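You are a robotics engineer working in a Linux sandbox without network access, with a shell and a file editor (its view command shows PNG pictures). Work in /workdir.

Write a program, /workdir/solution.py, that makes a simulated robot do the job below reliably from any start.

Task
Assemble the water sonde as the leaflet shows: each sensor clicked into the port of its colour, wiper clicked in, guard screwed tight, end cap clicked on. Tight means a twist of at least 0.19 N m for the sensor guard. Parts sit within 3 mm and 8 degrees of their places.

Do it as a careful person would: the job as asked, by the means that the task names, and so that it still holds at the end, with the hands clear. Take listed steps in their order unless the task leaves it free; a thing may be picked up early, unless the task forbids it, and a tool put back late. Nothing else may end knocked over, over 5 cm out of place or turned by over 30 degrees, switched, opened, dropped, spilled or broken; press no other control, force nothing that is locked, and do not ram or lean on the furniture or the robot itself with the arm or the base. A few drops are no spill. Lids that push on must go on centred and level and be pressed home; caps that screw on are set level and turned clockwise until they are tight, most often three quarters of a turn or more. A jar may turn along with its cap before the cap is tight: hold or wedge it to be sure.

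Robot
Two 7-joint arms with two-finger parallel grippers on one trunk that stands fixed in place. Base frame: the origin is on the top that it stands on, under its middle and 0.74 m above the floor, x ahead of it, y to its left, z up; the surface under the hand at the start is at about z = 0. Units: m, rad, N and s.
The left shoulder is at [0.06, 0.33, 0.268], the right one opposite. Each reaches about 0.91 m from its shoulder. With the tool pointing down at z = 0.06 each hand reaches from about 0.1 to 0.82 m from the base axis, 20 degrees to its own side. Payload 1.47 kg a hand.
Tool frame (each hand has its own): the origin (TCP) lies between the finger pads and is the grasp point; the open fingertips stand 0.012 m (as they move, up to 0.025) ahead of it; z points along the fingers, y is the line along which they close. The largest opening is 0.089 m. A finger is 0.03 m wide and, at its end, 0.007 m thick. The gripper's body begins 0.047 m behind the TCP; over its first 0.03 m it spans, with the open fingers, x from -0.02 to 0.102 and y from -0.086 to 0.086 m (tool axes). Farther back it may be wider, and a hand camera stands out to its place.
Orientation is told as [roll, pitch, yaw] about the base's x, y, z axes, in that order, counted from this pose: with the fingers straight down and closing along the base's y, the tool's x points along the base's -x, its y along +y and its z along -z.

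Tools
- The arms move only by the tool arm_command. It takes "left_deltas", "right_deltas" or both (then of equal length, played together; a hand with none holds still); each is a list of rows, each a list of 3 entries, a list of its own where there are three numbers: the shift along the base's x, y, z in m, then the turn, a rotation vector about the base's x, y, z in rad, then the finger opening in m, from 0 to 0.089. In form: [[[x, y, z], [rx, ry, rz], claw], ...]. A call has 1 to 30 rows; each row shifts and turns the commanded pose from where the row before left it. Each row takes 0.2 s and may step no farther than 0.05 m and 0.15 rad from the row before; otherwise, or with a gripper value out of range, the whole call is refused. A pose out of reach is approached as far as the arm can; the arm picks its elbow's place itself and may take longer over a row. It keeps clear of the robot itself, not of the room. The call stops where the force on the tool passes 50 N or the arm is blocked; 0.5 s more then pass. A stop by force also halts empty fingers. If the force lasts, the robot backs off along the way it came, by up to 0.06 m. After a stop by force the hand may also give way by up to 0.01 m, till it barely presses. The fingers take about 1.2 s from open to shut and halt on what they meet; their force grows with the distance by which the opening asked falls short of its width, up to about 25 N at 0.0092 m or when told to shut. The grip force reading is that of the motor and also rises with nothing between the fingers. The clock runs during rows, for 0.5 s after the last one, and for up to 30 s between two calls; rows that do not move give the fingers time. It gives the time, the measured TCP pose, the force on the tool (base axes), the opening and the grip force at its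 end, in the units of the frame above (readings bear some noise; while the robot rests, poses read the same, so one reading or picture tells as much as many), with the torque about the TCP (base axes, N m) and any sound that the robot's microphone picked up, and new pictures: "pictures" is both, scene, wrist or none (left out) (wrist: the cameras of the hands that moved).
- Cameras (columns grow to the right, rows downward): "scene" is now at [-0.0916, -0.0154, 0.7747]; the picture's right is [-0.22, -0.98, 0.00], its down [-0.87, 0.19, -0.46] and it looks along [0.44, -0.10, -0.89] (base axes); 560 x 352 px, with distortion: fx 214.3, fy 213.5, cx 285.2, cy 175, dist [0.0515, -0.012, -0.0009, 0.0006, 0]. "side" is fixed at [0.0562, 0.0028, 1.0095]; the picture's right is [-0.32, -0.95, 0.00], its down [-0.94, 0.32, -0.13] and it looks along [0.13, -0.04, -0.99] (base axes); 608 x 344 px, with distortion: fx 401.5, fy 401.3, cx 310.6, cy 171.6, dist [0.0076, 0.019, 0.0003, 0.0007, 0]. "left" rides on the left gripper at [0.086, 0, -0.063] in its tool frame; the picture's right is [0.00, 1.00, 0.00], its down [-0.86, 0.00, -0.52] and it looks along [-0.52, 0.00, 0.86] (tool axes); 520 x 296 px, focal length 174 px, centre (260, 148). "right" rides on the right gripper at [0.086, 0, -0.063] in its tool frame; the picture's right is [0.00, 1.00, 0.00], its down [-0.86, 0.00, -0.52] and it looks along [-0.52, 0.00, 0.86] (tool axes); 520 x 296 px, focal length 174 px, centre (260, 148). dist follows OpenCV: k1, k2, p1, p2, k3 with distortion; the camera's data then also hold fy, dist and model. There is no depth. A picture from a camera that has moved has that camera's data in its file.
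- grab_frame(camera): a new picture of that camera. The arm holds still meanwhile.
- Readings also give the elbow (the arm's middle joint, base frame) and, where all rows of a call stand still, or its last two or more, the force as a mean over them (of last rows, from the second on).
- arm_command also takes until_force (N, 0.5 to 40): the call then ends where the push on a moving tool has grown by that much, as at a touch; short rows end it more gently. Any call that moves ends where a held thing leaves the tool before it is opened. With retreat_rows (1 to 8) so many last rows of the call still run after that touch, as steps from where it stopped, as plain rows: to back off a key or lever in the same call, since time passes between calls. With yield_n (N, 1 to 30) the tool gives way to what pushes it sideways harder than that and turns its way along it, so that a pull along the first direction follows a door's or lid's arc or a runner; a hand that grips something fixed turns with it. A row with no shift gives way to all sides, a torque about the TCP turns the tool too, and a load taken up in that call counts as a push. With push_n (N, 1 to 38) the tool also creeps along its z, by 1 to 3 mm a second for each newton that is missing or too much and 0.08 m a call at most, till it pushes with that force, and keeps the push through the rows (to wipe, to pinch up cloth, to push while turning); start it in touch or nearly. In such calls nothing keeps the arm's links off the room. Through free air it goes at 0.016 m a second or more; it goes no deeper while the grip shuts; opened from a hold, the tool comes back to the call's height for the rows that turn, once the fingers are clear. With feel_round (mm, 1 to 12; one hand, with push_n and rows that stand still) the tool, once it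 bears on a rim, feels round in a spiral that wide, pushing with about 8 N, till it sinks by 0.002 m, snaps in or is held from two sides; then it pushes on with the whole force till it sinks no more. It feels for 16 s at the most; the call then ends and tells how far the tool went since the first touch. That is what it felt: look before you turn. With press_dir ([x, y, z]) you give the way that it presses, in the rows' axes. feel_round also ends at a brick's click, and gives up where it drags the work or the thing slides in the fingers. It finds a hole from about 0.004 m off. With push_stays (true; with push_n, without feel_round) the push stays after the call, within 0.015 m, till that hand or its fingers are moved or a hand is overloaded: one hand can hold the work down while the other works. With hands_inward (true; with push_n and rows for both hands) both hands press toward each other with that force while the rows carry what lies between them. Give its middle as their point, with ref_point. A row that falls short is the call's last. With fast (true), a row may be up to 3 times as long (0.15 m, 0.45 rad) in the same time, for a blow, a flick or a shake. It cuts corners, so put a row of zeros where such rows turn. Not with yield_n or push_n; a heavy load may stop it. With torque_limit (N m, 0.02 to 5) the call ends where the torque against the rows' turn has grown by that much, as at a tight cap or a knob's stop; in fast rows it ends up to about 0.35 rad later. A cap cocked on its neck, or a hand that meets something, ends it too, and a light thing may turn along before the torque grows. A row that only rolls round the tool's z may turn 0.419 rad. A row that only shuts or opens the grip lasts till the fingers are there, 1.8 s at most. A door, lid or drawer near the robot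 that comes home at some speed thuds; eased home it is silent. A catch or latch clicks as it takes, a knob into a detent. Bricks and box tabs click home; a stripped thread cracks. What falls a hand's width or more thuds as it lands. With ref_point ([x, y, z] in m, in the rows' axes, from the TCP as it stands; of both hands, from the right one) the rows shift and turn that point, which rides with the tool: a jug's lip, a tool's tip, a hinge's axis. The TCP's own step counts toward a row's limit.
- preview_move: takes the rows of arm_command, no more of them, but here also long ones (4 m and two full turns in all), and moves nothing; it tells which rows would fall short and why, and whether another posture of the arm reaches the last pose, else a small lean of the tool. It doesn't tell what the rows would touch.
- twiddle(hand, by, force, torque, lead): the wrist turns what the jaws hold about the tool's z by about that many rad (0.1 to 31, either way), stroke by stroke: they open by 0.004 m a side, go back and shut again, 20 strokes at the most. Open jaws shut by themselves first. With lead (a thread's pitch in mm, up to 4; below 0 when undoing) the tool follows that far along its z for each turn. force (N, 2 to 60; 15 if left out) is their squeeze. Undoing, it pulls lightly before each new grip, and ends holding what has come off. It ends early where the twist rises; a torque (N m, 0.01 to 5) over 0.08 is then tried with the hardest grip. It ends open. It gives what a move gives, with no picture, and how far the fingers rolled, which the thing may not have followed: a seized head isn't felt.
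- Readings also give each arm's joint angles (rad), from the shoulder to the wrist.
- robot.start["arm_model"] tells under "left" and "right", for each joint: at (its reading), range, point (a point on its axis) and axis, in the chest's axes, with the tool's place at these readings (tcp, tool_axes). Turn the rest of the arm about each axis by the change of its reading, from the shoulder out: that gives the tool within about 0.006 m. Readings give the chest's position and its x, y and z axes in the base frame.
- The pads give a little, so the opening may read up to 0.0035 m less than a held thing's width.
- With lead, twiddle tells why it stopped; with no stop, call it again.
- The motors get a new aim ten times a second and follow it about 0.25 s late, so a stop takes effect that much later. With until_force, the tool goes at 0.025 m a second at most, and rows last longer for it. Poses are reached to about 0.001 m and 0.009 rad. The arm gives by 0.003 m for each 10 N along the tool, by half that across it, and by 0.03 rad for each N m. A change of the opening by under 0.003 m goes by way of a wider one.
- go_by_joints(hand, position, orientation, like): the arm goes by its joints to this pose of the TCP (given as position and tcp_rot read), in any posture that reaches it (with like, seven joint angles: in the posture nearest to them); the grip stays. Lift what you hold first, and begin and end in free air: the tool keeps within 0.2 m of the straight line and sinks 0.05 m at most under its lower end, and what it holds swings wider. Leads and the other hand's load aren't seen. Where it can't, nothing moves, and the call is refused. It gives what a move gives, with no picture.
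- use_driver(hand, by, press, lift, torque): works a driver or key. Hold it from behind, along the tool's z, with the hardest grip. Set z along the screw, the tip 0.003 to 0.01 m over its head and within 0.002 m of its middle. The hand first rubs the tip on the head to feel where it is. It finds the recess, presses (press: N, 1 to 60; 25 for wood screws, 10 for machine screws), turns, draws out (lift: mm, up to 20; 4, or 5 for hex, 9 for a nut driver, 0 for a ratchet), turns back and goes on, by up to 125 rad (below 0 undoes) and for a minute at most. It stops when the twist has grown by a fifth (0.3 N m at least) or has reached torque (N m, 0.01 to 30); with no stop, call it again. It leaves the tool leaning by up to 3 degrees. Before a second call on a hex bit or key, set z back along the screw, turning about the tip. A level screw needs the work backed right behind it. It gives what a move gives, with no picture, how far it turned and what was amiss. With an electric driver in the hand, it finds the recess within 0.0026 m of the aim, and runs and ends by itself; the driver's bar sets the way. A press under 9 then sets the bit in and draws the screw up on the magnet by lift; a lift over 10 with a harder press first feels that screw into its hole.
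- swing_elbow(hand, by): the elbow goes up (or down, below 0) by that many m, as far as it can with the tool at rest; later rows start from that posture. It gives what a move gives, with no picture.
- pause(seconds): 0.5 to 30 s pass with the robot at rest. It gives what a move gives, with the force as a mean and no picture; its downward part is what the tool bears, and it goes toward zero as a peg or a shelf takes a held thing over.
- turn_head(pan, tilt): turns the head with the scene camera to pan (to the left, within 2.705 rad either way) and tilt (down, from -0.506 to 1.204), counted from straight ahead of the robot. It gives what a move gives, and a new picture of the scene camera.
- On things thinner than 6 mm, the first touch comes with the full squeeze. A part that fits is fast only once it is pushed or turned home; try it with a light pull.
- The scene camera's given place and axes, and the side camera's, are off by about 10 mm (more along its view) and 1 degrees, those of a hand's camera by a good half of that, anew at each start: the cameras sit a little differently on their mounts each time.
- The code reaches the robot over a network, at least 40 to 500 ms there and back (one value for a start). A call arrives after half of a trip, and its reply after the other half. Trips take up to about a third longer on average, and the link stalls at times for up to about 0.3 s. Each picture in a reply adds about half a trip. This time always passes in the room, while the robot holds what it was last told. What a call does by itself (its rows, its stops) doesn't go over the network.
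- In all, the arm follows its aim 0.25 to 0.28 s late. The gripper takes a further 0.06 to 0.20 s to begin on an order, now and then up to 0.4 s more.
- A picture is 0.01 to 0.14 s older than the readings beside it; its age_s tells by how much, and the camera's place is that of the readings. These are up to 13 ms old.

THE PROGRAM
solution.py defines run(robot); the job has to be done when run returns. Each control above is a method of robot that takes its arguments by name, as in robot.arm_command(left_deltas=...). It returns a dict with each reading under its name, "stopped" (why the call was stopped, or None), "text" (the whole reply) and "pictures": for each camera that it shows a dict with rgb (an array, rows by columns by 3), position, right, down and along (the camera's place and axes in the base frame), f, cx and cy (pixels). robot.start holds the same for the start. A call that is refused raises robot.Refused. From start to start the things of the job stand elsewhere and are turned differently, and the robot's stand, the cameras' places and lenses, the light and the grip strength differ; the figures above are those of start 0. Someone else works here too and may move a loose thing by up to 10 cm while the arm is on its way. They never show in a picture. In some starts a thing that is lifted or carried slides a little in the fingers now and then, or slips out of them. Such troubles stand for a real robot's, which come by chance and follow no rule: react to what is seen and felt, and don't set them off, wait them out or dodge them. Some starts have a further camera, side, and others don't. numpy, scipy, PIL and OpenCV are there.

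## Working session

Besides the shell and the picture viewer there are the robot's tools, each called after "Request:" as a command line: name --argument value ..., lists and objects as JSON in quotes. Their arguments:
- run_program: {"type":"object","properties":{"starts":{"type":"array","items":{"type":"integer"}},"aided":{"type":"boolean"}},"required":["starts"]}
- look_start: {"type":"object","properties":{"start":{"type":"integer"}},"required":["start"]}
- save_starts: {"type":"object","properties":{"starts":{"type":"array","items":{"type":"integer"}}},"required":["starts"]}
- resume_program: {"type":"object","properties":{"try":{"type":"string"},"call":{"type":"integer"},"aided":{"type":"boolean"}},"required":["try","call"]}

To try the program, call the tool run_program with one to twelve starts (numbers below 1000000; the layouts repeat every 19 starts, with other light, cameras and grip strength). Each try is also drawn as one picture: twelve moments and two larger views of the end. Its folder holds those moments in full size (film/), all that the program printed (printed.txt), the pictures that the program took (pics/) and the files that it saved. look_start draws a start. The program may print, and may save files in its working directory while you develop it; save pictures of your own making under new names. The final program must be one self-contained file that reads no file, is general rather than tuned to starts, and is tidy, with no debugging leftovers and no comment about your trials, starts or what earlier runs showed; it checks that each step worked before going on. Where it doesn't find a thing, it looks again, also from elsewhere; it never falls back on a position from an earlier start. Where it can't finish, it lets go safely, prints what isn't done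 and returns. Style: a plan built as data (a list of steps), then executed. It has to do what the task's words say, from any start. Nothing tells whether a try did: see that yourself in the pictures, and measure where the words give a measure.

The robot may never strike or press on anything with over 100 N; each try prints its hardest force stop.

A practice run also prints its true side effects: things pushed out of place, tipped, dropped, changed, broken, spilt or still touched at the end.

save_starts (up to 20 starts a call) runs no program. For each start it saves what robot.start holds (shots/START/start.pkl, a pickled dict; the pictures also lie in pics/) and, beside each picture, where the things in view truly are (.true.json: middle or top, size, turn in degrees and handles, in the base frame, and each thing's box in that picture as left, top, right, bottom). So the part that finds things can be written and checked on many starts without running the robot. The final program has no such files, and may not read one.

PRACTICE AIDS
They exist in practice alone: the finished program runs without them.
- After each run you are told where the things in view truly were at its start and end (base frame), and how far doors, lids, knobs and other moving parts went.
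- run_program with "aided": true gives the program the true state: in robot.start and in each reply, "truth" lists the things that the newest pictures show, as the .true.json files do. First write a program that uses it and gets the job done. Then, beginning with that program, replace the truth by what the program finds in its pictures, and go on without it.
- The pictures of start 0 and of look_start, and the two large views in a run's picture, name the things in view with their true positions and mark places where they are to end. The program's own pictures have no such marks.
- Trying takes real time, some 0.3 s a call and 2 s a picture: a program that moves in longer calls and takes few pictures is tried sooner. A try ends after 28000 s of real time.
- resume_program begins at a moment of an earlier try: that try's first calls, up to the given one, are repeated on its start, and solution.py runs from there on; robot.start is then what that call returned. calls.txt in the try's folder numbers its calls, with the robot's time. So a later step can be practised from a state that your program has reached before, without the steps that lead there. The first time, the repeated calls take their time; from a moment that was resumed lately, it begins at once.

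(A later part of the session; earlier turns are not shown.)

```bash
cd /workdir && cat src/e_bench.py
```

```text
# ---------------------------------------------------------------------------- planning

HEADROOM = 0.145  # higher than any loose part stands
CLOSE_UP = (0.005, 0.0, 0.1)  # where a thing lies in the tool frame when it is looked at
RUN_UP = 0.07  # a hand comes to a hand-over, or leaves it, this far along its fingers
SIDE_LEANS = (0.0, -0.3, 0.3, -0.55, 0.55, -0.8, 0.8)  # of the tool toward a lying part's top
WIPER_FLATS = [1, 11, 13, 23]  # grips, out of 24, that meet flats of its head and miss its arm


def cheapest_first(options):
    """Those pairs of a cost and a choice whose cost is finite, in its order."""
    return sorted((option for option in options if option[0] < math.inf), key=lambda o: o[0])


def pinch(part, pivot, axes, past, up, depth):
    """The tool pose with the fingertips so far past the pivot, yet at most so deep below it."""
    tool = Pose(pivot, axes).backed(fingertip(part.width) - past)
    points = gripper_sweep(part.width, part.wide)
    deepest = ((pivot - tool.to_world(points[points[:, 2] > 0])) @ up).max()
    return tool.shifted(max(0.0, deepest - depth) * up)


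def side_pinch(part, pivot, axes):
    """The deepest pinch on a lying part that keeps the gripper's housing off it, or None."""
    depth = pivot[2] - part.bottom(part.pose) - 0.001
    for share in (1.0, 0.85, 0.7, 0.55, 0.4):
        grip = pinch(part, pivot, axes, share * min(0.019, part.radius), Z, depth)
        points = grip.to_world(gripper_points(part.wide))
        if Solid(part.pose, part.drums).clearance(points) > 0.004:
            return grip
    return None


class Bench:
    """What is known to be on the table, and the hand poses that keep clear of it."""

    def __init__(self, hands):
        self.hands = hands
        self.parts = make_parts()
        self.face = None  # pose of the face with the ports
        self.fixtures = [TRUNK, *(Solid(Pose(hand.chain.shoulder), PEDESTAL) for hand in hands)]

    def place_sonde(self, ports):
        """Sets every part's seat.  As in the leaflet, the wiper points between green and blue."""
        centre, port = ports.mean(0), dict(zip(SENSOR_LENGTHS, ports))
        between = port["green"] + port["blue"] - 2 * centre
        self.face = Pose(centre, turn(math.atan2(between[1], between[0]) * Z))
        self.fixtures.append(Solid(self.face, BODY))
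        guard_top = centre + (GUARD_LENGTH - GUARD_DEPTH) * Z
        for part in self.parts.values():
            mouth = guard_top if part.name == "end cap" else port.get(part.colour, centre)
            part.seat = Pose(mouth - part.plunge * Z, self.face.R)

    def other(self, hand):
        return next(h for h in self.hands if h is not hand)

    def nearest_first(self, place):
        return sorted(self.hands, key=lambda hand: norm(place - hand.chain.shoulder))

    def solids(self, but=None):
        known = [part for part in self.parts.values() if part.pose and part is not but]
        return self.fixtures + [solid for part in known for solid in part.solids(part.pose)]

    def strays(self, but):
        """The other parts that still stand about freely."""
        return [p for p in self.parts.values() if not (p.holder or p.seated or p is but)]

    def ceiling(self):
        """A height at which the way is free all over the table."""
        tops = [part.seat.p[2] + part.length for part in self.parts.values() if part.seated]
        return max([HEADROOM] + [top + 0.014 for top in tops])

    def aloft(self, hand, pose):
        return pose.shifted(max(0.0, self.ceiling() - hand.underside(pose)) * Z)

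    def way(self, hand, goal):
        """Poses that lead up, across as the joints find it easiest, and down to the goal."""
        start, end = self.aloft(hand, hand.aim), self.aloft(hand, goal)
        first, last = hand.chain.solve(start), hand.chain.solve(end)
        over = []
        if first is not None and last is not None:
            count = math.ceil(abs(last - first).max() / 0.12)
            for share in np.arange(1, count) / count:
                pose = hand.chain.forward(first + share * (last - first))[0]
                pose.p[2] = start.toward(end, share).p[2]
                over.append(self.aloft(hand, pose))
        return [start, *over, end, goal]

    def room(self, points, but=None):
        """The clearance of the points from all known things and the bounds of the work space.

        Those bounds leave out the leaflet, which leans back from behind the board.
        """
        ahead, aside, _ = (points - self.face.p).T
        leaflet = np.maximum(0.58 * points[:, 2] - 0.81 * (ahead - 0.22), abs(aside) - 0.24)
        bounds = min(leaflet.min(), 0.42 - ahead.max(), 0.68 - abs(aside).max())
        return min(bounds, *(solid.clearance(points) for solid in self.solids(but)))

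    def may_rest(self, part, pose):
        """Whether the part can be at this pose: in its seat or a free place, and over the table."""
        free = self.room(part.middle(pose)[None], but=part) > 0.003
        in_seat = norm(pose.p - part.seat.p) < part.plunge + 0.003
        return (free or in_seat) and part.bottom(pose) > -0.005

    def strain(self, hand, pose):
        """How awkward the pose is for the arm; infinite if out of reach or without room for it."""
        joints = hand.chain.solve(pose) if pose.p @ hand.outward > -0.19 else None
        if joints is None or joints[5] < 0.3 or hand.shuns(pose):
            return math.inf
        links = hand.chain.links(joints)
        if min(self.room(links), links[:, 2].min() - BOARD_HEIGHT) < LINK_RADIUS + 0.01:
            return math.inf
        return 0.3 * (joints[4] ** 2 + joints[6] ** 2) + 6 * norm(pose.p - hand.chain.shoulder)

    def viewpoint(self, hand, place, twist, at, leans=(0.0, -0.3, -0.5, 0.3), roll=0.0):
        """A free pose over the loose parts that has the place near `at` in the tool frame."""
        for extra, lean in itertools.product((0.0, 0.03, 0.06, 0.1), leans):
            axes = pointing_down(hand.facing(place) + twist, lean, roll)
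            pose = Pose(place - axes @ at, axes)
            pose = pose.shifted((max(0.0, HEADROOM - hand.underside(pose)) + extra) * Z)
            if (self.room(pose.to_world(gripper_points(WIDE_OPEN))) > 0.015
                    and self.strain(hand, pose) < math.inf
                    and self.strain(hand, self.aloft(hand, pose)) < math.inf):
                return pose
        return None

    def viewpoints(self, place):
        """A hand and poses from which it sees the place, from farther off if need be."""
        def round_about(hand, aim):
            poses = [self.viewpoint(hand, aim, twist, CLOSE_UP) for twist in (-0.9, 0.0, 0.9)]
            return hand, [pose for pose in poses if pose]

        inward = unit((0.4 * X - place) * (X + Y))
        for aim in np.linspace(place, place + 0.28 * inward, 8):
            options = (round_about(hand, aim) for hand in self.nearest_first(place))
            hand, poses = max(options, key=lambda option: len(option[1]))
            if len(poses) > 1:
                break
        return hand, poses

    def lookout(self, watcher, place):
        """A pose from which to see what the other hand holds at this place, from its side."""
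        holder = self.other(watcher)
        holding = holder.balls(holder.pose, holder.load.width, holder.reading("joint angles"))
        options = []
        for distance, twist in itertools.product((0.15, 0.19, 0.24), np.linspace(-2.6, 2.6, 19)):
            yaw = watcher.facing(place) + twist
            axes = pointing_down(yaw, -0.35)
            pose = self.aloft(watcher, Pose(place + distance * axes @ unit(LENS), axes))
            sideways = abs(heading(yaw) @ holder.pose.R[:, 1])
            options.append((self.strain(watcher, pose) + 20 * distance - 5 * sideways, pose))
        for _, pose in cheapest_first(options):
            if watcher.keeps_off(holding, 0.05, self.way(watcher, pose)[::-1], WIDE_OPEN):
                return pose
        return None

    def top_grips(self, part, pose, lean):
        """Tool poses all round the top of the part at this pose, leant by so much from its axis.

        Leaning fingers have their lower corners near that axis, so that they hold a good length.
        """
        past = 0.009 / max(math.tan(abs(lean)), 0.45)
        pivot = pose.to_world((part.length - part.bite + past) * Z)
        frame = pose.R if part.arm else swing(Z, pose.axis) @ self.face.R
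        spins = round_the_clock(24)
        return [pinch(part, pivot, frame @ pointing_down(spin, lean), past, pose.axis, past)
                for spin in (spins[WIPER_FLATS] if part.arm else spins)]

    def cost(self, hand, part, tool, opening, needed):
        """How hard it is to bring the gripper down to this pose and open it so far."""
        gripper = gripper_sweep(part.width, opening)
        points = tool.to_world(gripper)
        floor = np.where(gripper[:, 2] > 0, 0.0, BOARD_HEIGHT + 0.004)
        room = self.room(points, but=part)
        if room < needed or (points[:, 2] < floor).any() or tool.axis[2] > 0.3:
            return math.inf
        over = tool.shifted(max(0.0, self.ceiling() + part.length - tool.p[2]) * Z)
        cramped = math.exp(-room / 0.003) + 0.3 * math.exp(-room / 0.012)
        return self.strain(hand, tool) + self.strain(hand, over) + 8 * cramped

    def placing(self, hand, part, hold, goal):
        """The best tool pose that has the held part at the goal, and its cost."""
        back = hold.inverse()
        spins = round_the_clock(24) if goal.axis[2] > 0.7 else round_the_clock(4)[1::2]
        spins = spins - math.atan2(back.R[1, 1], back.R[0, 1])
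        if part.arm and goal is part.seat:
            spins = [0.0]
        tools = [goal.spun(spin) @ back for spin in spins]
        costs = [self.cost(hand, part, tool, part.loose, 0.0005) for tool in tools]
        return tools[np.argmin(costs)], min(costs)

    def transfer(self, part, goal):
        """The hand and the grip with which a standing part can be brought to the goal, or None."""
        for size, hand in itertools.product((0.0, 0.2, 0.4, 0.6), self.nearest_first(part.pose.p)):
            options = []
            for lean in {size, -size}:
                grips = [(self.cost(hand, part, grip, part.wide, 0.002), grip)
                         for grip in self.top_grips(part, part.pose, lean)]
                for cost, grip in cheapest_first(grips)[:2 if part.arm else 1]:
                    cost += self.placing(hand, part, grip.inverse() @ part.pose, goal)[1]
                    options.append((cost, grip))
            for _, grip in cheapest_first(options):
                return hand, grip
        return None

    def side_grips(self, part):
        """Hands and grips with which a lying part can be picked up, the best first."""
        axis = part.pose.axis
        across = unit(np.cross(Z, axis))
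        frame = np.column_stack([axis, across, np.cross(axis, across)])
        rolls = np.array([0, -1, 1]) * part.radius / (part.wide + 0.015)
        for roll, waist, lean in itertools.product(rolls, part.waists, SIDE_LEANS):
            pivot = part.pose.to_world(waist * Z)
            axes = turn(roll * axis) @ turn(lean * across) @ frame
            grips = [side_pinch(part, pivot, axes @ pointing_down(spin)) for spin in (0, math.pi)]
            options = [(self.cost(hand, part, grip, part.wide, 0.001), (hand, grip))
                       for hand in self.hands for grip in grips if grip]
            yield from (choice for _, choice in cheapest_first(options))

    def side_grip(self, part):
        """One of the best side grips, if possible one that allows a hand-over, or None."""
        choices = list(itertools.islice(self.side_grips(part), 4))
        for hand, grip in choices:
            if self.meeting(hand, part, grip.inverse() @ part.pose):
                return hand, grip
        return choices[0] if choices else None

    def offers(self, giver, part, hold):
        """Poses at which a hand holds out the part with its top leaning toward the other hand."""
        for aside, veer in itertools.product((0.0, -0.1, 0.1), np.linspace(-1, 1, 5)):
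            axis = turn(veer * Z) @ unit(Z - 0.8 * giver.outward)
            top = np.array([0.38, aside, self.ceiling() + part.length])
            load = Pose(top, swing(Z, axis)).backed(part.length)
            tools = [load.spun(spin) @ hold.inverse() for spin in round_the_clock(16)]
            for _, tool in cheapest_first((self.cost(giver, part, tool, part.wide, 0.02), tool)
                                          for tool in tools)[:2]:
                yield tool

    def meeting(self, giver, part, hold, offers=None):
        """Poses of both hands at which the other one grips the top of the held part, or None."""
        taker, options = self.other(giver), []
        for offer in offers or self.offers(giver, part, hold):
            cost = self.strain(giver, offer) + self.strain(giver, offer.backed(RUN_UP))
            options += [(cost + 2 * self.strain(taker, grip), (offer, grip))
                        for grip in self.top_grips(part, offer @ hold, 0.0)]
        for _, (offer, grip) in cheapest_first(options):
            way = [grip.backed(distance) for distance in np.linspace(0, RUN_UP, 8)]
            giving = giver.balls(offer, part.wide)
            if (taker.keeps_off(giving, 0.008, way, part.wide)
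                    and taker.keeps_off(giving, 0.02, self.way(taker, way[-1]), part.wide)):
                return offer, grip
        return None

    def spots(self, part):
        """Places on the board at which to set the part down, with their room, the nearest first."""
        spots = [self.face.p * (X + Y) + np.array([ahead, aside, BOARD_HEIGHT])
                 for ahead in (0.11, 0.02) for aside in (-0.17, -0.24, 0.17, 0.24)]
        return [(spot, self.room(spot[None], but=part))
                for spot in sorted(spots, key=lambda spot: norm(spot - part.pose.p))]

    def rests(self, part):
        """Poses at which to set the part down: the upright ones, then the lying ones."""
        spots = [spot for spot, room in self.spots(part) if room > 0.07]
        upright = [part.holder] if part.holder else [Pose(spot) for spot in spots]
        return upright + [Pose(spot + part.radius * Z, swing(Z, axis)).backed(part.length / 2)
                          for spot in spots for axis in (Y, -Y) if part.waists]
```

```bash
cd /workdir && cat src/f_job.py
```

```text
# ---------------------------------------------------------------------------- the job

SURE = 0.55  # support from which a part counts as seen
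SNUG, TIGHT, FIRM = 0.15, 0.19, 0.26  # twists, in N m
STROKE = 2.6  # by so much the wrist turns the guard in one grip
SEAT_SHIFT, SEAT_TILT = 0.003, math.radians(8)
ATTEMPTS = 7
LEG = 8  # poses of a way that are played in one go
TABLE = (0.3 * X, (0.28, 0.75))  # its middle and how far it reaches along x and y

# Places (ahead, outward) from which each hand looks over its half of the table.
SURVEY = [(0.38, 0.18), (0.44, 0.42), (0.30, 0.50), (0.48, 0.16), (0.28, 0.17)]
SURVEY_HEIGHT = 0.30

# Twist, lean and roll of the tool, and where the ports are to lie from it.
CALIBRATION = [(0.0, 0.0, 0.0, (0.02, 0.0, 0.12)),
               (-1.6, 0.0, 0.0, (0.06, 0.0, 0.055)),
               (-0.8, 0.0, 0.35, (0.03, -0.05, 0.065)),
               (0.0, -0.45, 0.0, (0.075, 0.0, 0.07)),
               (0.0, 0.3, 0.0, (-0.02, 0.0, 0.06)),
               (0.8, 0.0, -0.35, (0.03, 0.05, 0.065)),
               (1.6, 0.0, 0.0, (0.06, 0.0, 0.055))]


class Job:
    """The steps of the assembly and the skills that they share."""

    def __init__(self, robot):
        self.robot = robot
        self.hands = [Hand(robot, "left"), Hand(robot, "right")]
        self.bench = Bench(self.hands)
        self.parts = self.bench.parts
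        self.screwed = 0.0  # how far the guard has been turned on its thread

    # ------------------------------------------------------------ getting about

    def travel(self, hand, goal):
        """Takes the hand to the goal, clear of everything on the table."""
        way = self.bench.way(hand, goal)
        for first in range(0, len(way), LEG):
            hand.play(way[first:first + LEG])
            hand.mind_elbow()

    def park(self, hand):
        """Brings an empty hand home, open and with the elbow up."""
        if hand.aim.gap(hand.home)[0] > 0.01:
            self.travel(hand, hand.home)
        if hand.claw < WIDE_OPEN:
            hand.set_claw(WIDE_OPEN)
        if abs(hand.reading("joint angles") - hand.chain.solve(hand.home)).max() > 0.3:
            hand.go_by_joints(hand.home)

    def call_on(self, hand):
        """Leaves the table to this hand."""
        self.park(self.bench.other(hand))

    # ------------------------------------------------------------ finding things

    def look(self, hand):
        data = self.robot.grab_frame(camera=hand.side)["pictures"][hand.side]
        return Picture(data, hand, [(h.pose, float(h.reading("opening"))) for h in self.hands])

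    def look_from(self, hand, pose):
        """A picture from this pose, or from as near to it as the arm gets."""
        self.call_on(hand)
        with contextlib.suppress(OutOfReach):
            self.travel(hand, pose)
        return self.look(hand)

    def surveys(self):
        """Pairs of pictures of the whole table, each pair from other places."""
        self.clear_away()
        for ahead, outward in SURVEY:
            middle = ahead * X + SURVEY_HEIGHT * Z
            yield [self.look_from(hand, Pose(middle + outward * hand.outward, hand.home.R))
                   for hand in self.hands]

    def look_round(self, place):
        """Close pictures of a place from several sides."""
        hand, poses = self.bench.viewpoints(place)
        return [self.look_from(hand, pose) for pose in poses]

    def sightings(self, part, pictures, near, reach):
        """Poses at which the pictures may show the part, with their support, the best first."""
        roughs = likely_poses(part, pictures, near, reach, 5, self.bench.may_rest)
        found = [match(part, rough, pictures, self.bench.solids(but=part))
                 for rough in [*roughs, part.pose] if rough]
        return sorted(((pose, share) for pose, share in found if self.bench.may_rest(part, pose)),
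                      key=lambda sighting: -sighting[1])

    def recognise(self, part, pictures, near, reach):
        """Notes where the part is if the pictures clearly show it; returns whether they do."""
        found = self.sightings(part, pictures, near, reach)
        if found and found[0][1] > SURE:
            part.pose = found[0][0]
            return True
        return False

    def guesses(self, part):
        """Where to look for the part: where it was, where the surveys show it, then everywhere."""
        if part.pose:
            yield part.pose
        for pictures in self.surveys():
            for pose, share in self.sightings(part, pictures, *TABLE)[:2]:
                if share > 0.7 * SURE:
                    yield pose
        for aside, ahead in itertools.product((0.15, -0.15, 0.4, -0.4), (0.4, 0.18)):
            yield Pose(ahead * X + (self.bench.face.p[1] + aside) * Y)

    def find(self, part):
        """Measures the part's pose from close by."""
        for part.pose in self.guesses(part):
            for _ in range(3):
                place = part.middle(part.pose)
                pictures = self.look_round(place)
                if len(pictures) < 2 or not self.recognise(part, pictures, place, 0.16):
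                    break
                if norm(part.middle(part.pose) - place) < 0.03:
                    part.pose = settled(part, part.pose, pictures, self.bench.solids(but=part))
                    return
        part.pose = None
        raise Hitch(f"the {part.name} is nowhere to be seen")

    def gone(self, part, pictures):
        """Whether the pictures show the place where the part was, but not the part."""
        screens = self.bench.solids(but=part)
        in_view = sum(len(e.points) for e in part_edges(part, part.pose, pictures, screens, 0))
        share = fit(part, part.pose, pictures, screens, leeway=part.gap / 7)[1]
        return in_view > 40 and share < 0.3

    def note_strays(self, pictures, near, but):
        """Notes whether the guard or the end cap has been moved to near this place."""
        for part in self.bench.strays(but):
            for rough in likely_poses(part, pictures, near, 0.12, 2, self.bench.may_rest):
                pose, share = fit(part, rough, pictures, self.bench.solids(but=part), turns=Z[None])
                news = not part.pose or norm(part.middle(pose) - part.middle(part.pose)) > 0.015
                if news and share > 1.2 * SURE:
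                    part.pose = pose

    def inspect(self, hand, trifle):
        """Looks with both cameras how the load sits; returns how far it slid, if over a trifle."""
        part, pose, watcher = hand.load, hand.load_pose, self.bench.other(hand)
        if post := self.bench.lookout(watcher, part.middle(pose)):
            self.travel(watcher, post)
        pictures = [self.look(h) for h in self.hands]
        self.park(watcher)
        slid = pose_in_fingers(part, pose, hand.pose, pictures, self.bench.solids(but=part))
        if slide(pose, slid) < trifle:
            return 0.0
        hand.hold = hand.pose.inverse() @ slid
        return slide(pose, slid)

    def check_seat(self, part):
        """Looks at a part that has gone into its place, and objects if it is seen to be off."""
        pictures = self.look_round(part.middle(part.seat))
        pose, share = match(part, part.seat, pictures, self.bench.solids(but=part))
        part.pose = pose if share > SURE else part.seat
        if (norm(part.top(part.pose) - part.top(part.seat)) > SEAT_SHIFT
                or angle_between(part.pose.axis, Z) > SEAT_TILT):
            raise Hitch(f"the {part.name} does not sit right")
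        part.pose = Pose(part.seat.p, swing(part.pose.axis, Z) @ part.pose.R)

    # ------------------------------------------------------------ handling things

    def seize(self, part, hand, grip):
        """Brings the fingers down round the part, watching for things that move, and shuts them."""
        self.call_on(hand)
        hand.claw = part.wide
        self.travel(hand, self.bench.aloft(hand, grip.shifted(0.04 * Z)))
        for height in np.linspace(hand.aim.p[2] - grip.p[2], RUN_IN, 3):
            if hand.play([grip.shifted(height * Z)], 0.005, until_force=TOUCH):
                hand.missed.append(grip)
                raise Hitch(f"the hand met something on its way down to the {part.name}")
            pictures = [self.look(hand)]
            if self.gone(part, pictures):
                raise Hitch(f"the {part.name} is no longer where it was")
            self.note_strays(pictures, grip.p, but=part)
            if self.bench.cost(hand, part, grip, part.wide, 0.0005) == math.inf:
                raise Hitch(f"something now bars the way to the {part.name}")
        if not hand.lower_to(grip) and hand.pose.p[2] > grip.p[2] + 0.004:
            hand.missed.append(grip)
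            raise Hitch(f"the fingers met something on their way down to the {part.name}")
        if self.gone(part, [self.look(hand)]):
            raise Hitch(f"the {part.name} is not between the fingers")
        hand.grasp(part, part.pose)

    def pick(self, part, hand, grip):
        """Grips the part and lifts it off whatever it rests on."""
        self.seize(part, hand, grip)
        if not hand.lift_off():
            self.let_go(hand)
            raise Hitch(f"the {part.name} does not come free")
        part.seated = False

    def let_go(self, hand):
        """Leaves the load where it is now."""
        part = hand.load
        part.pose, hand.load = hand.load_pose, None
        hand.withdraw(part, self.bench.ceiling())

    def carry(self, hand, goal, trifle):
        """Brings the load over the goal and makes sure how it sits in the fingers."""
        for _ in range(3):
            tool, cost = self.bench.placing(hand, hand.load, hand.hold, goal)
            if cost == math.inf:
                raise Hitch(f"the {hand.load.name} sits too badly in the fingers")
            self.travel(hand, self.bench.aloft(hand, tool).shifted(0.01 * Z))
            if self.inspect(hand, trifle) < 0.005:
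                return

    def place(self, hand, goal):
        """Puts the load in its seat or on a rest, and lets go of it."""
        part = hand.load
        seating = goal is part.seat
        plunge, push = (part.plunge, part.push) if seating else (STUB, 5)

        def arrived():
            if seating and part.clicks:
                return hand.clicked
            return bears and hand.load_pose.p[2] < goal.p[2] + plunge - 0.004

        for trifle in part.trifles:
            self.carry(hand, goal, trifle)
            bears = hand.press_into(goal, plunge, push)
            for urge in (hand.press_down, hand.feel_round):
                if bears and not arrived() and (seating or goal is part.holder):
                    urge(push)
            if arrived():
                part.seated = seating
                return self.let_go(hand)
        raise Hitch(f"the {part.name} does not go down into place")

    def hand_over(self, giver):
        """Passes a load that is held by its side to the other hand; returns whether it could."""
        part, taker = giver.load, self.bench.other(giver)
        for _ in range(3):
            if not (meeting := self.bench.meeting(giver, part, giver.hold)):
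                return False
            self.travel(giver, meeting[0])
            self.inspect(giver, 0.0)
            if meeting := self.bench.meeting(giver, part, giver.hold, [giver.pose]):
                break
        else:
            return False
        grip, taker.claw = meeting[1], part.wide
        self.travel(taker, grip.backed(RUN_UP))
        try:
            if taker.play([grip], 2 * CREEP, until_force=TOUCH):
                raise Hitch(f"the fingers met the {part.name} as they came to take it over")
            taker.grasp(part, giver.load_pose)
            giver.load = None
            giver.set_claw(part.wide)
        finally:
            idle = giver if taker.load else taker
            idle.play([idle.aim.backed(RUN_UP)], 0.008)
        self.park(giver)
        return True

    def unload(self, hand):
        """Sets the load on a rest, or failing that lowers it till it touches the board."""
        part = hand.load
        rests = (rest for rest in self.bench.rests(part)
                 if self.bench.placing(hand, part, hand.hold, rest)[1] < math.inf)
        for rest in itertools.islice(rests, 3):
            with contextlib.suppress(Hitch):
                return self.place(hand, rest)
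        spot = cheapest_first((-room - spot @ hand.outward / 10, spot)
                              for spot, room in self.bench.spots(part))[0][1]
        tool = Pose(spot, pointing_down(hand.facing(spot)))
        self.travel(hand, self.bench.aloft(hand, tool))
        hand.play([tool], 0.005, until_force=TOUCH)
        self.let_go(hand)

    def move_aside(self, part):
        """Moves the part to a rest; returns whether there is a way to do so."""
        if part.stands:
            choices = (self.bench.transfer(part, rest) for rest in self.bench.rests(part)[:4])
        else:
            choices = self.bench.side_grips(part)
        for hand, grip in filter(None, choices):
            self.pick(part, hand, grip)
            self.unload(hand)
            return True
        return False

    def make_room(self, part):
        """Moves away what stands close to the part; returns whether anything was moved."""
        for stray in self.bench.strays(but=part):
            if stray.pose and norm((stray.middle(stray.pose) - part.middle(part.pose))[:2]) < 0.105:
                self.find(stray)
                if self.move_aside(stray):
                    return True
        return False

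    def fetch(self, part):
        """Takes the part in a grip with which it can be put in its seat; returns the hand."""
        for _ in range(4):
            self.find(part)
            choice = (self.bench.transfer(part, part.seat) if part.stands
                      else self.bench.side_grip(part))
            if choice:
                hand, grip = choice
                self.pick(part, hand, grip)
                if part.stands:
                    return hand
                if self.hand_over(hand):
                    self.carry(self.bench.other(hand), part.seat, 0.0)
                    return self.bench.other(hand)
                self.unload(hand)
            elif not (self.make_room(part) or self.move_aside(part)):
                break
        raise Hitch(f"the {part.name} lies where no hand can grip it well")

    def write_off(self, hand):
        """Notes that the load has fallen: into its seat if it was over it, else on the table."""
        part, under = hand.load, hand.load_pose.p * (X + Y)
        part.pose = part.seat if norm((under - part.seat.p)[:2]) < 0.01 else Pose(under)
        hand.load = None

    def recover(self):
        """Gets both hands empty and out of the way after a hitch."""
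        for hand in sorted(self.hands, key=lambda h: (h.load is not None, -abs(h.pose.p[1]))):
            hand.send(self.robot.pause, seconds=1.5)
            if hand.load and hand.empty:
                self.write_off(hand)
            if hand.load:
                self.unload(hand)
            self.park(hand)

    # ------------------------------------------------------------ the steps

    def unfold(self):
        """Brings both arms out to the sides with the wrists untwisted."""
        for hand in sorted(self.hands, key=lambda h: -h.pose.p @ h.outward):
            hand.go_by_joints(hand.home)
        if any(hand.pose.gap(hand.home)[0] > 0.02 for hand in self.hands):
            raise Hitch("the arms did not reach their starting posture")

    def measure_ports(self, hand, near):
        """Calibrates the hand's camera on the ports; returns their places, or None."""
        sightings = []
        for twist, lean, roll, at in CALIBRATION:
            if pose := self.bench.viewpoint(hand, near, twist, at, [lean], roll):
                picture = self.look_from(hand, pose)
                if (rings := see_ports(picture, near, 0.055)) is not None:
                    sightings.append((picture, rings))
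        if len(sightings) < 5:
            return None
        ports, miss = calibrate(hand, sightings)
        return ports if miss < 1.0 else None

    def find_sonde(self):
        """Finds the ports, calibrates both cameras on them, and so learns each part's place."""
        left, right = self.hands
        for picture in itertools.chain.from_iterable(self.surveys()):
            rings = see_ports(picture, 0.28 * X + FACE_HEIGHT * Z, (0.17, 0.35))
            if rings is None:
                continue
            self.bench.face = Pose(rings.mean(0))
            if (ports := self.measure_ports(left, rings.mean(0))) is None:
                continue
            if (again := self.measure_ports(right, ports.mean(0))) is not None:
                right.add_bias((ports - again).mean(0))
                return self.bench.place_sonde(ports)
        raise Hitch("the sonde's ports are nowhere to be seen")

    def take_stock(self):
        """Finds all the loose parts, so that the hands can keep clear of them."""
        racked = [part for part in self.parts.values() if part.plunge == STUB]
        plain_to_see = [part for part in self.parts.values() if not part.arm]
        for pictures in self.surveys():
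            for part in plain_to_see:
                if not part.pose:
                    self.recognise(part, pictures, *TABLE)
            if all(part.pose for part in plain_to_see):
                break
        for part in plain_to_see:
            if not (part.pose and part in racked):
                self.find(part)
        rack = np.mean([part.middle(part.pose) for part in racked if part.pose], 0)
        pictures = self.look_round(rack)
        for part in racked:
            if not self.recognise(part, pictures, rack, 0.14):
                self.find(part)
            part.holder = Pose(part.pose.p, swing(part.pose.axis, Z) @ part.pose.R)
        self.bench.fixtures += [Solid(part.holder, RACK) for part in racked]

    def click_in(self, name):
        """Presses a part into its seat till a click is heard, and looks that it sits right."""
        part = self.parts[name]
        self.place(self.fetch(part), part.seat)
        self.check_seat(part)

    def click_wiper_in(self):
        """The wiper can spin in the fingers, so it is turned in its port till it points right."""
        wiper = self.parts["wiper"]
        self.click_in(wiper.name)
        for _ in range(3):
            choice = abs(wiper.skew) > SEAT_TILT / 2 and self.bench.transfer(wiper, wiper.seat)
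            if not choice:
                break
            hand, grip = choice
            self.seize(wiper, hand, grip)
            hand.play([hand.aim.turned(-wiper.skew * Z, wiper.seat.p)], torque_limit=SNUG)
            self.let_go(hand)
            self.check_seat(wiper)
        if abs(wiper.skew) > SEAT_TILT:
            raise Hitch("the wiper points the wrong way")

    def set_guard(self):
        """Lowers the guard round the sensors, knurl up, till it bears on its thread."""
        guard = self.parts["guard"]
        self.place(self.fetch(guard), guard.seat)

    def screw_stroke(self, hand):
        """Grips the guard and turns it clockwise as far as it goes; returns the twist reached."""
        guard = self.parts["guard"]
        turns_left = max(0.0, THREAD_TURNS - self.screwed / (2 * math.pi))
        top = guard.seat.p + (GUARD_LENGTH + turns_left * THREAD_PITCH) * Z
        grip = Pose(top - (guard.bite - fingertip(guard.width) - 0.003) * Z,
                    pointing_down(hand.facing(top) + STROKE / 2))
        hand.claw = guard.wide
        self.travel(hand, self.bench.aloft(hand, grip))
        if not hand.lower_to(grip):
            raise Hitch("the fingers met something on their way down to the guard")
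        try:
            hand.set_claw(0.0)
            if not hand.grips(guard):
                raise Hitch("the guard is not between the fingers")
            at_rest, twists = hand.twist(), [0.0, 0.0]
            if hand.play([hand.aim.spun(STROKE)], push_n=4, torque_limit=SNUG):
                while min(twists[-2:]) < FIRM and len(twists) < 14:
                    hand.play([hand.aim.spun(0.06)])
                    twists.append(hand.twist() - at_rest)
            return max(map(min, itertools.pairwise(twists)))
        finally:
            self.screwed += grip.gap(hand.pose)[1]
            hand.withdraw(guard, self.bench.ceiling())

    def screw_guard(self):
        """Turns the guard till it is tight, and looks that it has gone all the way down."""
        face = self.bench.face
        hand = min(self.hands, key=lambda h: abs(norm(face.p - h.chain.shoulder) - 0.46))
        self.call_on(hand)
        if not any(self.screw_stroke(hand) > (TIGHT + FIRM) / 2 for _ in range(10)):
            raise Hitch("the guard does not get tight")
        self.check_seat(self.parts["guard"])

    def clear_away(self):
        for hand in self.hands:
            self.park(hand)

    def carry_out(self, step):
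        """Tries a step till it has worked, clearing up after each hitch; returns whether it did."""
        setbacks = (Hitch, self.robot.Refused)
        for _ in range(ATTEMPTS):
            try:
                step.action(self, *step.arguments)
                return True
            except setbacks as hitch:
                print(f"While trying to {step.words}: {hitch}.")
            for _ in range(3):
                with contextlib.suppress(*setbacks):
                    self.recover()
                    break
        return False


@dataclass(frozen=True)
class Step:
    """One entry of the plan: what it is called, and the method of Job that does it."""

    words: str
    action: Callable
    arguments: tuple = ()


PLAN = [
    Step("bring the arms into their working posture", Job.unfold),
    Step("find the sonde's ports", Job.find_sonde),
    Step("find the loose parts", Job.take_stock),
    *(Step(f"click the {colour} sensor into the {colour} port", Job.click_in, (f"{colour} sensor",))
      for colour in SENSOR_LENGTHS),
    Step("click the wiper in, pointing as in the leaflet", Job.click_wiper_in),
    Step("set the guard on its thread", Job.set_guard),
    Step("screw the guard tight", Job.screw_guard),
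    Step("click the end cap on", Job.click_in, ("end cap",)),
    Step("take the hands away", Job.clear_away),
]


def run(robot):
    """Carries out the plan, and tells what is left of it if a step cannot be done."""
    job = Job(robot)
    for number, step in enumerate(PLAN):
        if not job.carry_out(step):
            print("Not done: " + "; ".join(left.words for left in PLAN[number:]) + ".")
            return
    print("The sonde is assembled.")
```

```bash
cd /workdir && cat dev/hook.py dev/exp6.py dev/t19.py dev/ev.py dev/pv.py; ls runs/030_start17; cat runs/030_start17/printed.txt; grep -n "" runs/030_start17/dev.log | wc -l
```

```text
# ======== development hook ========
import pickle as _pk, time as _time, traceback as _tb
np.set_printoptions(precision=1, suppress=True, linewidth=200)
_N={'green sensor':'salinity sensor','red sensor':'acidity sensor','yellow sensor':'turbidity sensor','blue sensor':'oxygen sensor','wiper':'wiper','guard':'sensor guard','end cap':'end cap'}
_T={}; _S={'t':0,'n':0,'pics':[],'events':[],'job':None}
_LOG=open('dev.log','w')
def _log(*a): print('%6.1f c%d p%d'%(_S['t'],_S['n'],len(_S['pics'])),*a,file=_LOG,flush=True)
class _Spy:
    def __init__(s,r): s.r=r; s.start=r.start; s.Refused=r.Refused; _T.update({t['name']:t for t in r.start.get('truth',[])})
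    def __getattr__(s,k):
        def f(**kw):
            if k=='arm_command' and _S.get('peek'): kw=dict(kw,pictures='wrist')
            try: rep=getattr(s.r,k)(**kw)
            except s.r.Refused as e: _log('   REFUSED',k,e); raise
            if k=='swing_elbow': h=kw['hand']; _log('   SWING',_S['last'][h+'_elbow'],rep[h+'_elbow'],(np.array(rep[h+'_position'])-_S['last'][h+'_position'])*1e3,np.array(rep[h+'_joint angles']),'%.1fs'%(rep['t']-_S['t']))
            if 'left_elbow' in rep: _S['last']=rep
            _S['n']+=1; _S['t']=rep.get('t',_S['t'])
            _T.update({t['name']:t for t in rep.get('truth',[]) or []})
            if rep.get('heard'): _log('   heard',rep['heard'])
            if rep.get('stopped') and 'asked' not in rep['stopped']: _log('   STOP',rep['stopped'])
            for kk in rep:
                if 'out of reach' in kk: _log('   ',kk[:6],rep[kk])
            for side in('left','right'):
                if side+'_force' in rep and norm(rep[side+'_force'])>14: _log('   FORCE',side,rep[side+'_force'])
                if side+'_elbow' in rep and norm(np.array(rep[side+'_elbow'][:2])-[-0.06,0])<0.22: _log('   ELBOW',side,rep[side+'_elbow'])
            return rep
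        return f
def _err(part,pose):
    t=_T.get(_N[part.name]); m=part.middle(pose)+(0.0075*pose.R[:,0] if part.arm else 0)
    s='at %s tilt %.1f'%((m*1e3).round(),math.degrees(angle_between(pose.axis,Z)))
    if part.arm: s+=' yaw %.0f'%math.degrees(math.atan2(pose.R[1,0],pose.R[0,0]))
    return s+(' | err %s T%s Y%s'%((m-t['centre'])*1e3,t['tilt'],t['yaw']) if t else '')
def _event(kind,part,pose,n): _S['events'].append((kind,part.name,pose.p,pose.R,len(_S['pics'])-n,len(_S['pics']),{q.name:(q.pose.p,q.pose.R) for q in _S['job'].parts.values() if q.pose}))
def _wrap(cls,name,after,before=None):
    old=getattr(cls,name)
    def new(self,*a,**k):
        b=before(self,*a) if before else None
        r=old(self,*a,**k); after(self,r,b,*a); return r
    setattr(cls,name,new)
_init=Picture.__init__
def _pinit(self,data,hand,grippers):
    _init(self,data,hand,grippers); _S['pics'].append((dict(data),hand.side,[(g.p,g.R,o) for g,o in grippers],dict(_T)))
Picture.__init__=_pinit
_fit=fit
def fit(*a,**k):
    r=_fit(*a,**k); _S.setdefault('fits',[]).append(r); return r
def _clear(*a): _S['fits']=[]
_wrap(Job,'sightings',lambda s,r,b,part,pics,*a:(_log('  see',part.name,' '.join('%.2f'%q for p,q in r[:3]),_err(part,r[0][0]) if r else ''),r and _event('see',part,r[0][0],len(pics))))
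_wrap(Job,'find',lambda s,r,b,part:_log('  found',part.name,_err(part,part.pose)))
_wrap(Job,'gone',lambda s,r,b,part,pics:(_log('  there',part.name,'%.2f'%_S['fits'][-1][1] if _S['fits'] else 'hidden'),_event('there',part,part.pose,len(pics))),_clear)
def _insp(s,r,b,hand,*a):
    p,q=max(_S['fits'][:-1],key=lambda f:f[1]-4*slide(b,f[0]))
    _log('  inspect q%.2f/%.2f foot moved'%(q,_S['fits'][-1][1]),(p.p-b.p)@hand.pose.R*1e3,'rot %.1f'%(rotvec_of(p.R@b.R.T)@hand.pose.R[:,1]*57.3),'TAKEN' if r else '',_err(hand.load,hand.load_pose)); _event('inspect',hand.load,p,2); _event('held',hand.load,b,2)
_wrap(Job,'inspect',_insp,lambda s,hand,*a:(_clear(),hand.load_pose)[1])
_wrap(Job,'check_seat',lambda s,r,b,part:(_log('  seat q%.2f'%_S['fits'][-1][1],part.name,(part.middle(_S['fits'][-1][0])-part.middle(part.seat))*1e3,_err(part,_S['fits'][-1][0])),_event('seat',part,_S['fits'][-1][0],len(_S['pics'])-b)),lambda *a:len(_S['pics']))
_wrap(Hand,'press_into',lambda hand,r,b,goal,*a:_log('  put',r,(hand.load_pose.p-goal.p)*1e3,'F',hand.reading('force'),_err(hand.load,hand.load_pose)))
_wrap(Hand,'feel_round',lambda hand,r,b,*a:_log('  FEEL',(hand.load_pose.p-hand.load.seat.p)*1e3,'F',hand.reading('force'),_err(hand.load,hand.load_pose)))
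_wrap(Hand,'press_down',lambda hand,r,b,*a:len(a)==1 and _log('  AGAIN',r,(hand.load_pose.p-hand.load.seat.p)*1e3))
_wrap(Hand,'lift_off',lambda hand,r,b:r or _log('  FAST',hand.reading('force')))
_wrap(Hand,'twist',lambda hand,r,b:_S.setdefault('tw',[]).append(r))
_wrap(Job,'screw_stroke',lambda s,r,b,hand:r and _log('  stroke',hand.side,'%.1f rad'%s.screwed,np.array(_S['tw'])*100,_T.get('sonde body',{}).get('yaw')),lambda *a:_S.update(tw=[]))
_wrap(Hand,'grasp',lambda s,r,b,part,*a:_log('  grasp',s.side,'rot',s.reading('tcp_rot')*57.3,'q',s.reading('joint angles'),'open',s.reading('opening'),'foot',s.hold.p*1e3,'F',s.reading('force'),_err(part,s.load_pose)))
_wrap(Job,'hand_over',lambda s,r,b,h:_log('  HANDOVER',h.side,r))
_wrap(Job,'unload',lambda s,r,b,h:_log('  UNLOADED',h.side))
_cal=calibrate
def calibrate(hand,sg):
    r=_cal(hand,sg); _log('  cal',hand.side,len(sg),r[0].mean(0)*1e3,'miss %.2f'%r[1],hand.camera_error.p*1e3); return r
_hinit=Hitch.__init__
def _h(self,*a): _hinit(self,*a); _log('HITCH',*a)
Hitch.__init__=_h
def _stepper(st):
    def f(job,*a): _S['job']=job; _log(st.words); return getattr(job,st.action.__name__)(*a)
    return replace(st,action=f)
PLAN=[_stepper(st) for st in PLAN]
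_run=run
def run(robot):
    try: _run(_Spy(robot))
    except Exception as e: _log(_tb.format_exc()); print("CRASH",repr(e))
    finally:
        j=_S['job']; _log('END')
        _pk.dump((_S['pics'],_S['events'],{h.side:(h.bias,h.camera_error.p,h.camera_error.R) for h in j.hands},j.bench.face and (j.bench.face.p,j.bench.face.R)),open('dev.pkl','wb'))


import random as _rnd
ATTEMPTS=8
_S['victims']=['guard']*2+['end cap']*5
_carry=Job.carry
def _c(self,hand,goal,trifle):
    part=hand.load
    if part.name in _S['victims'] and goal is part.seat and hand.pose.p[2]<0.16:
        _S['victims'].remove(part.name)
        tool,cost=self.bench.placing(hand,part,hand.hold,goal)
        rows=hand.rows(self.bench.way(hand,self.bench.aloft(hand,tool).shifted(0.01*Z)),0.04)[:28]; k=_rnd.randint(3,len(rows)-1)
        hand.send_rows([r[0] if i<k-2 else [r[0][0],r[0][1],part.width+0.006] for i,r in enumerate(rows[:k+2])]); hand.aim=hand.pose
        _log('DROP',part.name,k,len(rows),(rows[k][1]@hand.hold).p*1e3)
        hand.play([hand.aim.shifted(0.001*Z)]*8)
    return _carry(self,hand,goal,trifle)
Job.carry=_c
exec(open('/workdir/dev/t18.py').read())
for d in sys.argv[2:]:
    out=d[-3:]+':'
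    for job,part,pics,t,c,vis,b in replay(d,sys.argv[1]):
        if vis<2 and len(pics)>2: continue
        args=TABLE if len(pics)==2 else (c+[0.03,0.03,0],0.16)
        F=job.sightings(part,pics,*args); e=[norm(part.middle(p)+(0.0075*p.R[:,0] if part.arm else 0)-c) for p,q in F]
        good=[(q,x) for (p,q),x in zip(F,e) if x<0.02]; bad=[q for (p,q),x in zip(F,e) if x>=0.02]
        out+=' %d%s%d=%s/%.0f'%(b,'s' if len(pics)==2 else 'c',vis,'%.0f(%.0f)'%(good[0][0]*100,good[0][1]*1e3) if good else 'X',100*max(bad+[0]))
    print(out,flush=True)
# usage: ev.py out cols size regex run_dir... ; overlays of logged events ("kind name firstpic")
exec(open('/workdir/dev/load.py').read())
import sys,re
def load_run(d):
    pics,events,cal,face=pickle.load(open(d+'/dev.pkl','rb'))
    H={s:types.SimpleNamespace(bias=c[0],camera_error=Pose(c[1],c[2])) for s,c in cal.items()}
    class L:
        def __getitem__(s,i):
            d,side,g,T=pics[i]; p=Picture(d,H[side],[(Pose(a,b),o) for a,b,o in g]); p.truth=T; p.side=side; return p
        def __len__(s): return len(pics)
    return L(),events,face and Pose(*face)
if __name__=='__main__':
    parts=make_parts(); ims=[]
    for d in sys.argv[5:]:
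        P,events,face=load_run(d)
        for kind,name,p,R,a,b,_ in events:
            tag=f'{kind} {name} p{b}'
            if re.search(sys.argv[4],tag):
                for i in range(a,b): ims.append(overlay(P[i],parts[name].solids(Pose(p,R)),int(sys.argv[3]),text=d.split('start')[-1]+' '+tag))
    tile(ims,int(sys.argv[2]),sys.argv[1])
# usage: pv.py out cols scale run_dir i j k ; raw pictures of a run
import sys; _n=__name__; __name__='x'; exec(open('/workdir/dev/ev.py').read())
P,_,_=load_run(sys.argv[4]); s=float(sys.argv[3]); ims=[]
for i in sys.argv[5:]:
    p=P[int(i)]; rgb=p.rgb.copy(); e=cv2.dilate(p.open_view,np.ones((3,3)))-p.open_view; rgb[e>0]=rgb[e>0]*0.5+(0,0,127)
    im=Image.fromarray((255*np.clip(rgb/255,0,1)**0.8).astype(np.uint8)).rotate(180).resize((int(520*s),int(296*s)),Image.LANCZOS); ImageDraw.Draw(im).text((8,8),i,fill=(255,0,0)); ims.append(im)
tile(ims,int(sys.argv[2]),sys.argv[1])
calls.txt
dev.log
dev.pkl
film
film.png
pics
printed.txt
solution.py
While trying to click the wiper in, pointing as in the leaflet: the wiper slipped out of the fingers.
While trying to click the wiper in, pointing as in the leaflet: the wiper is nowhere to be seen.
While trying to click the wiper in, pointing as in the leaflet: the wiper is nowhere to be seen.
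While trying to click the wiper in, pointing as in the leaflet: the wiper is nowhere to be seen.
While trying to click the wiper in, pointing as in the leaflet: the wiper is nowhere to be seen.
While trying to click the wiper in, pointing as in the leaflet: the wiper is nowhere to be seen.
While trying to click the wiper in, pointing as in the leaflet: the wiper is nowhere to be seen.
While trying to click the wiper in, pointing as in the leaflet: the wiper is nowhere to be seen.
Not done: click the wiper in, pointing as in the leaflet; set the guard on its thread; screw the guard tight; click the end cap on; take the hands away.
376
```

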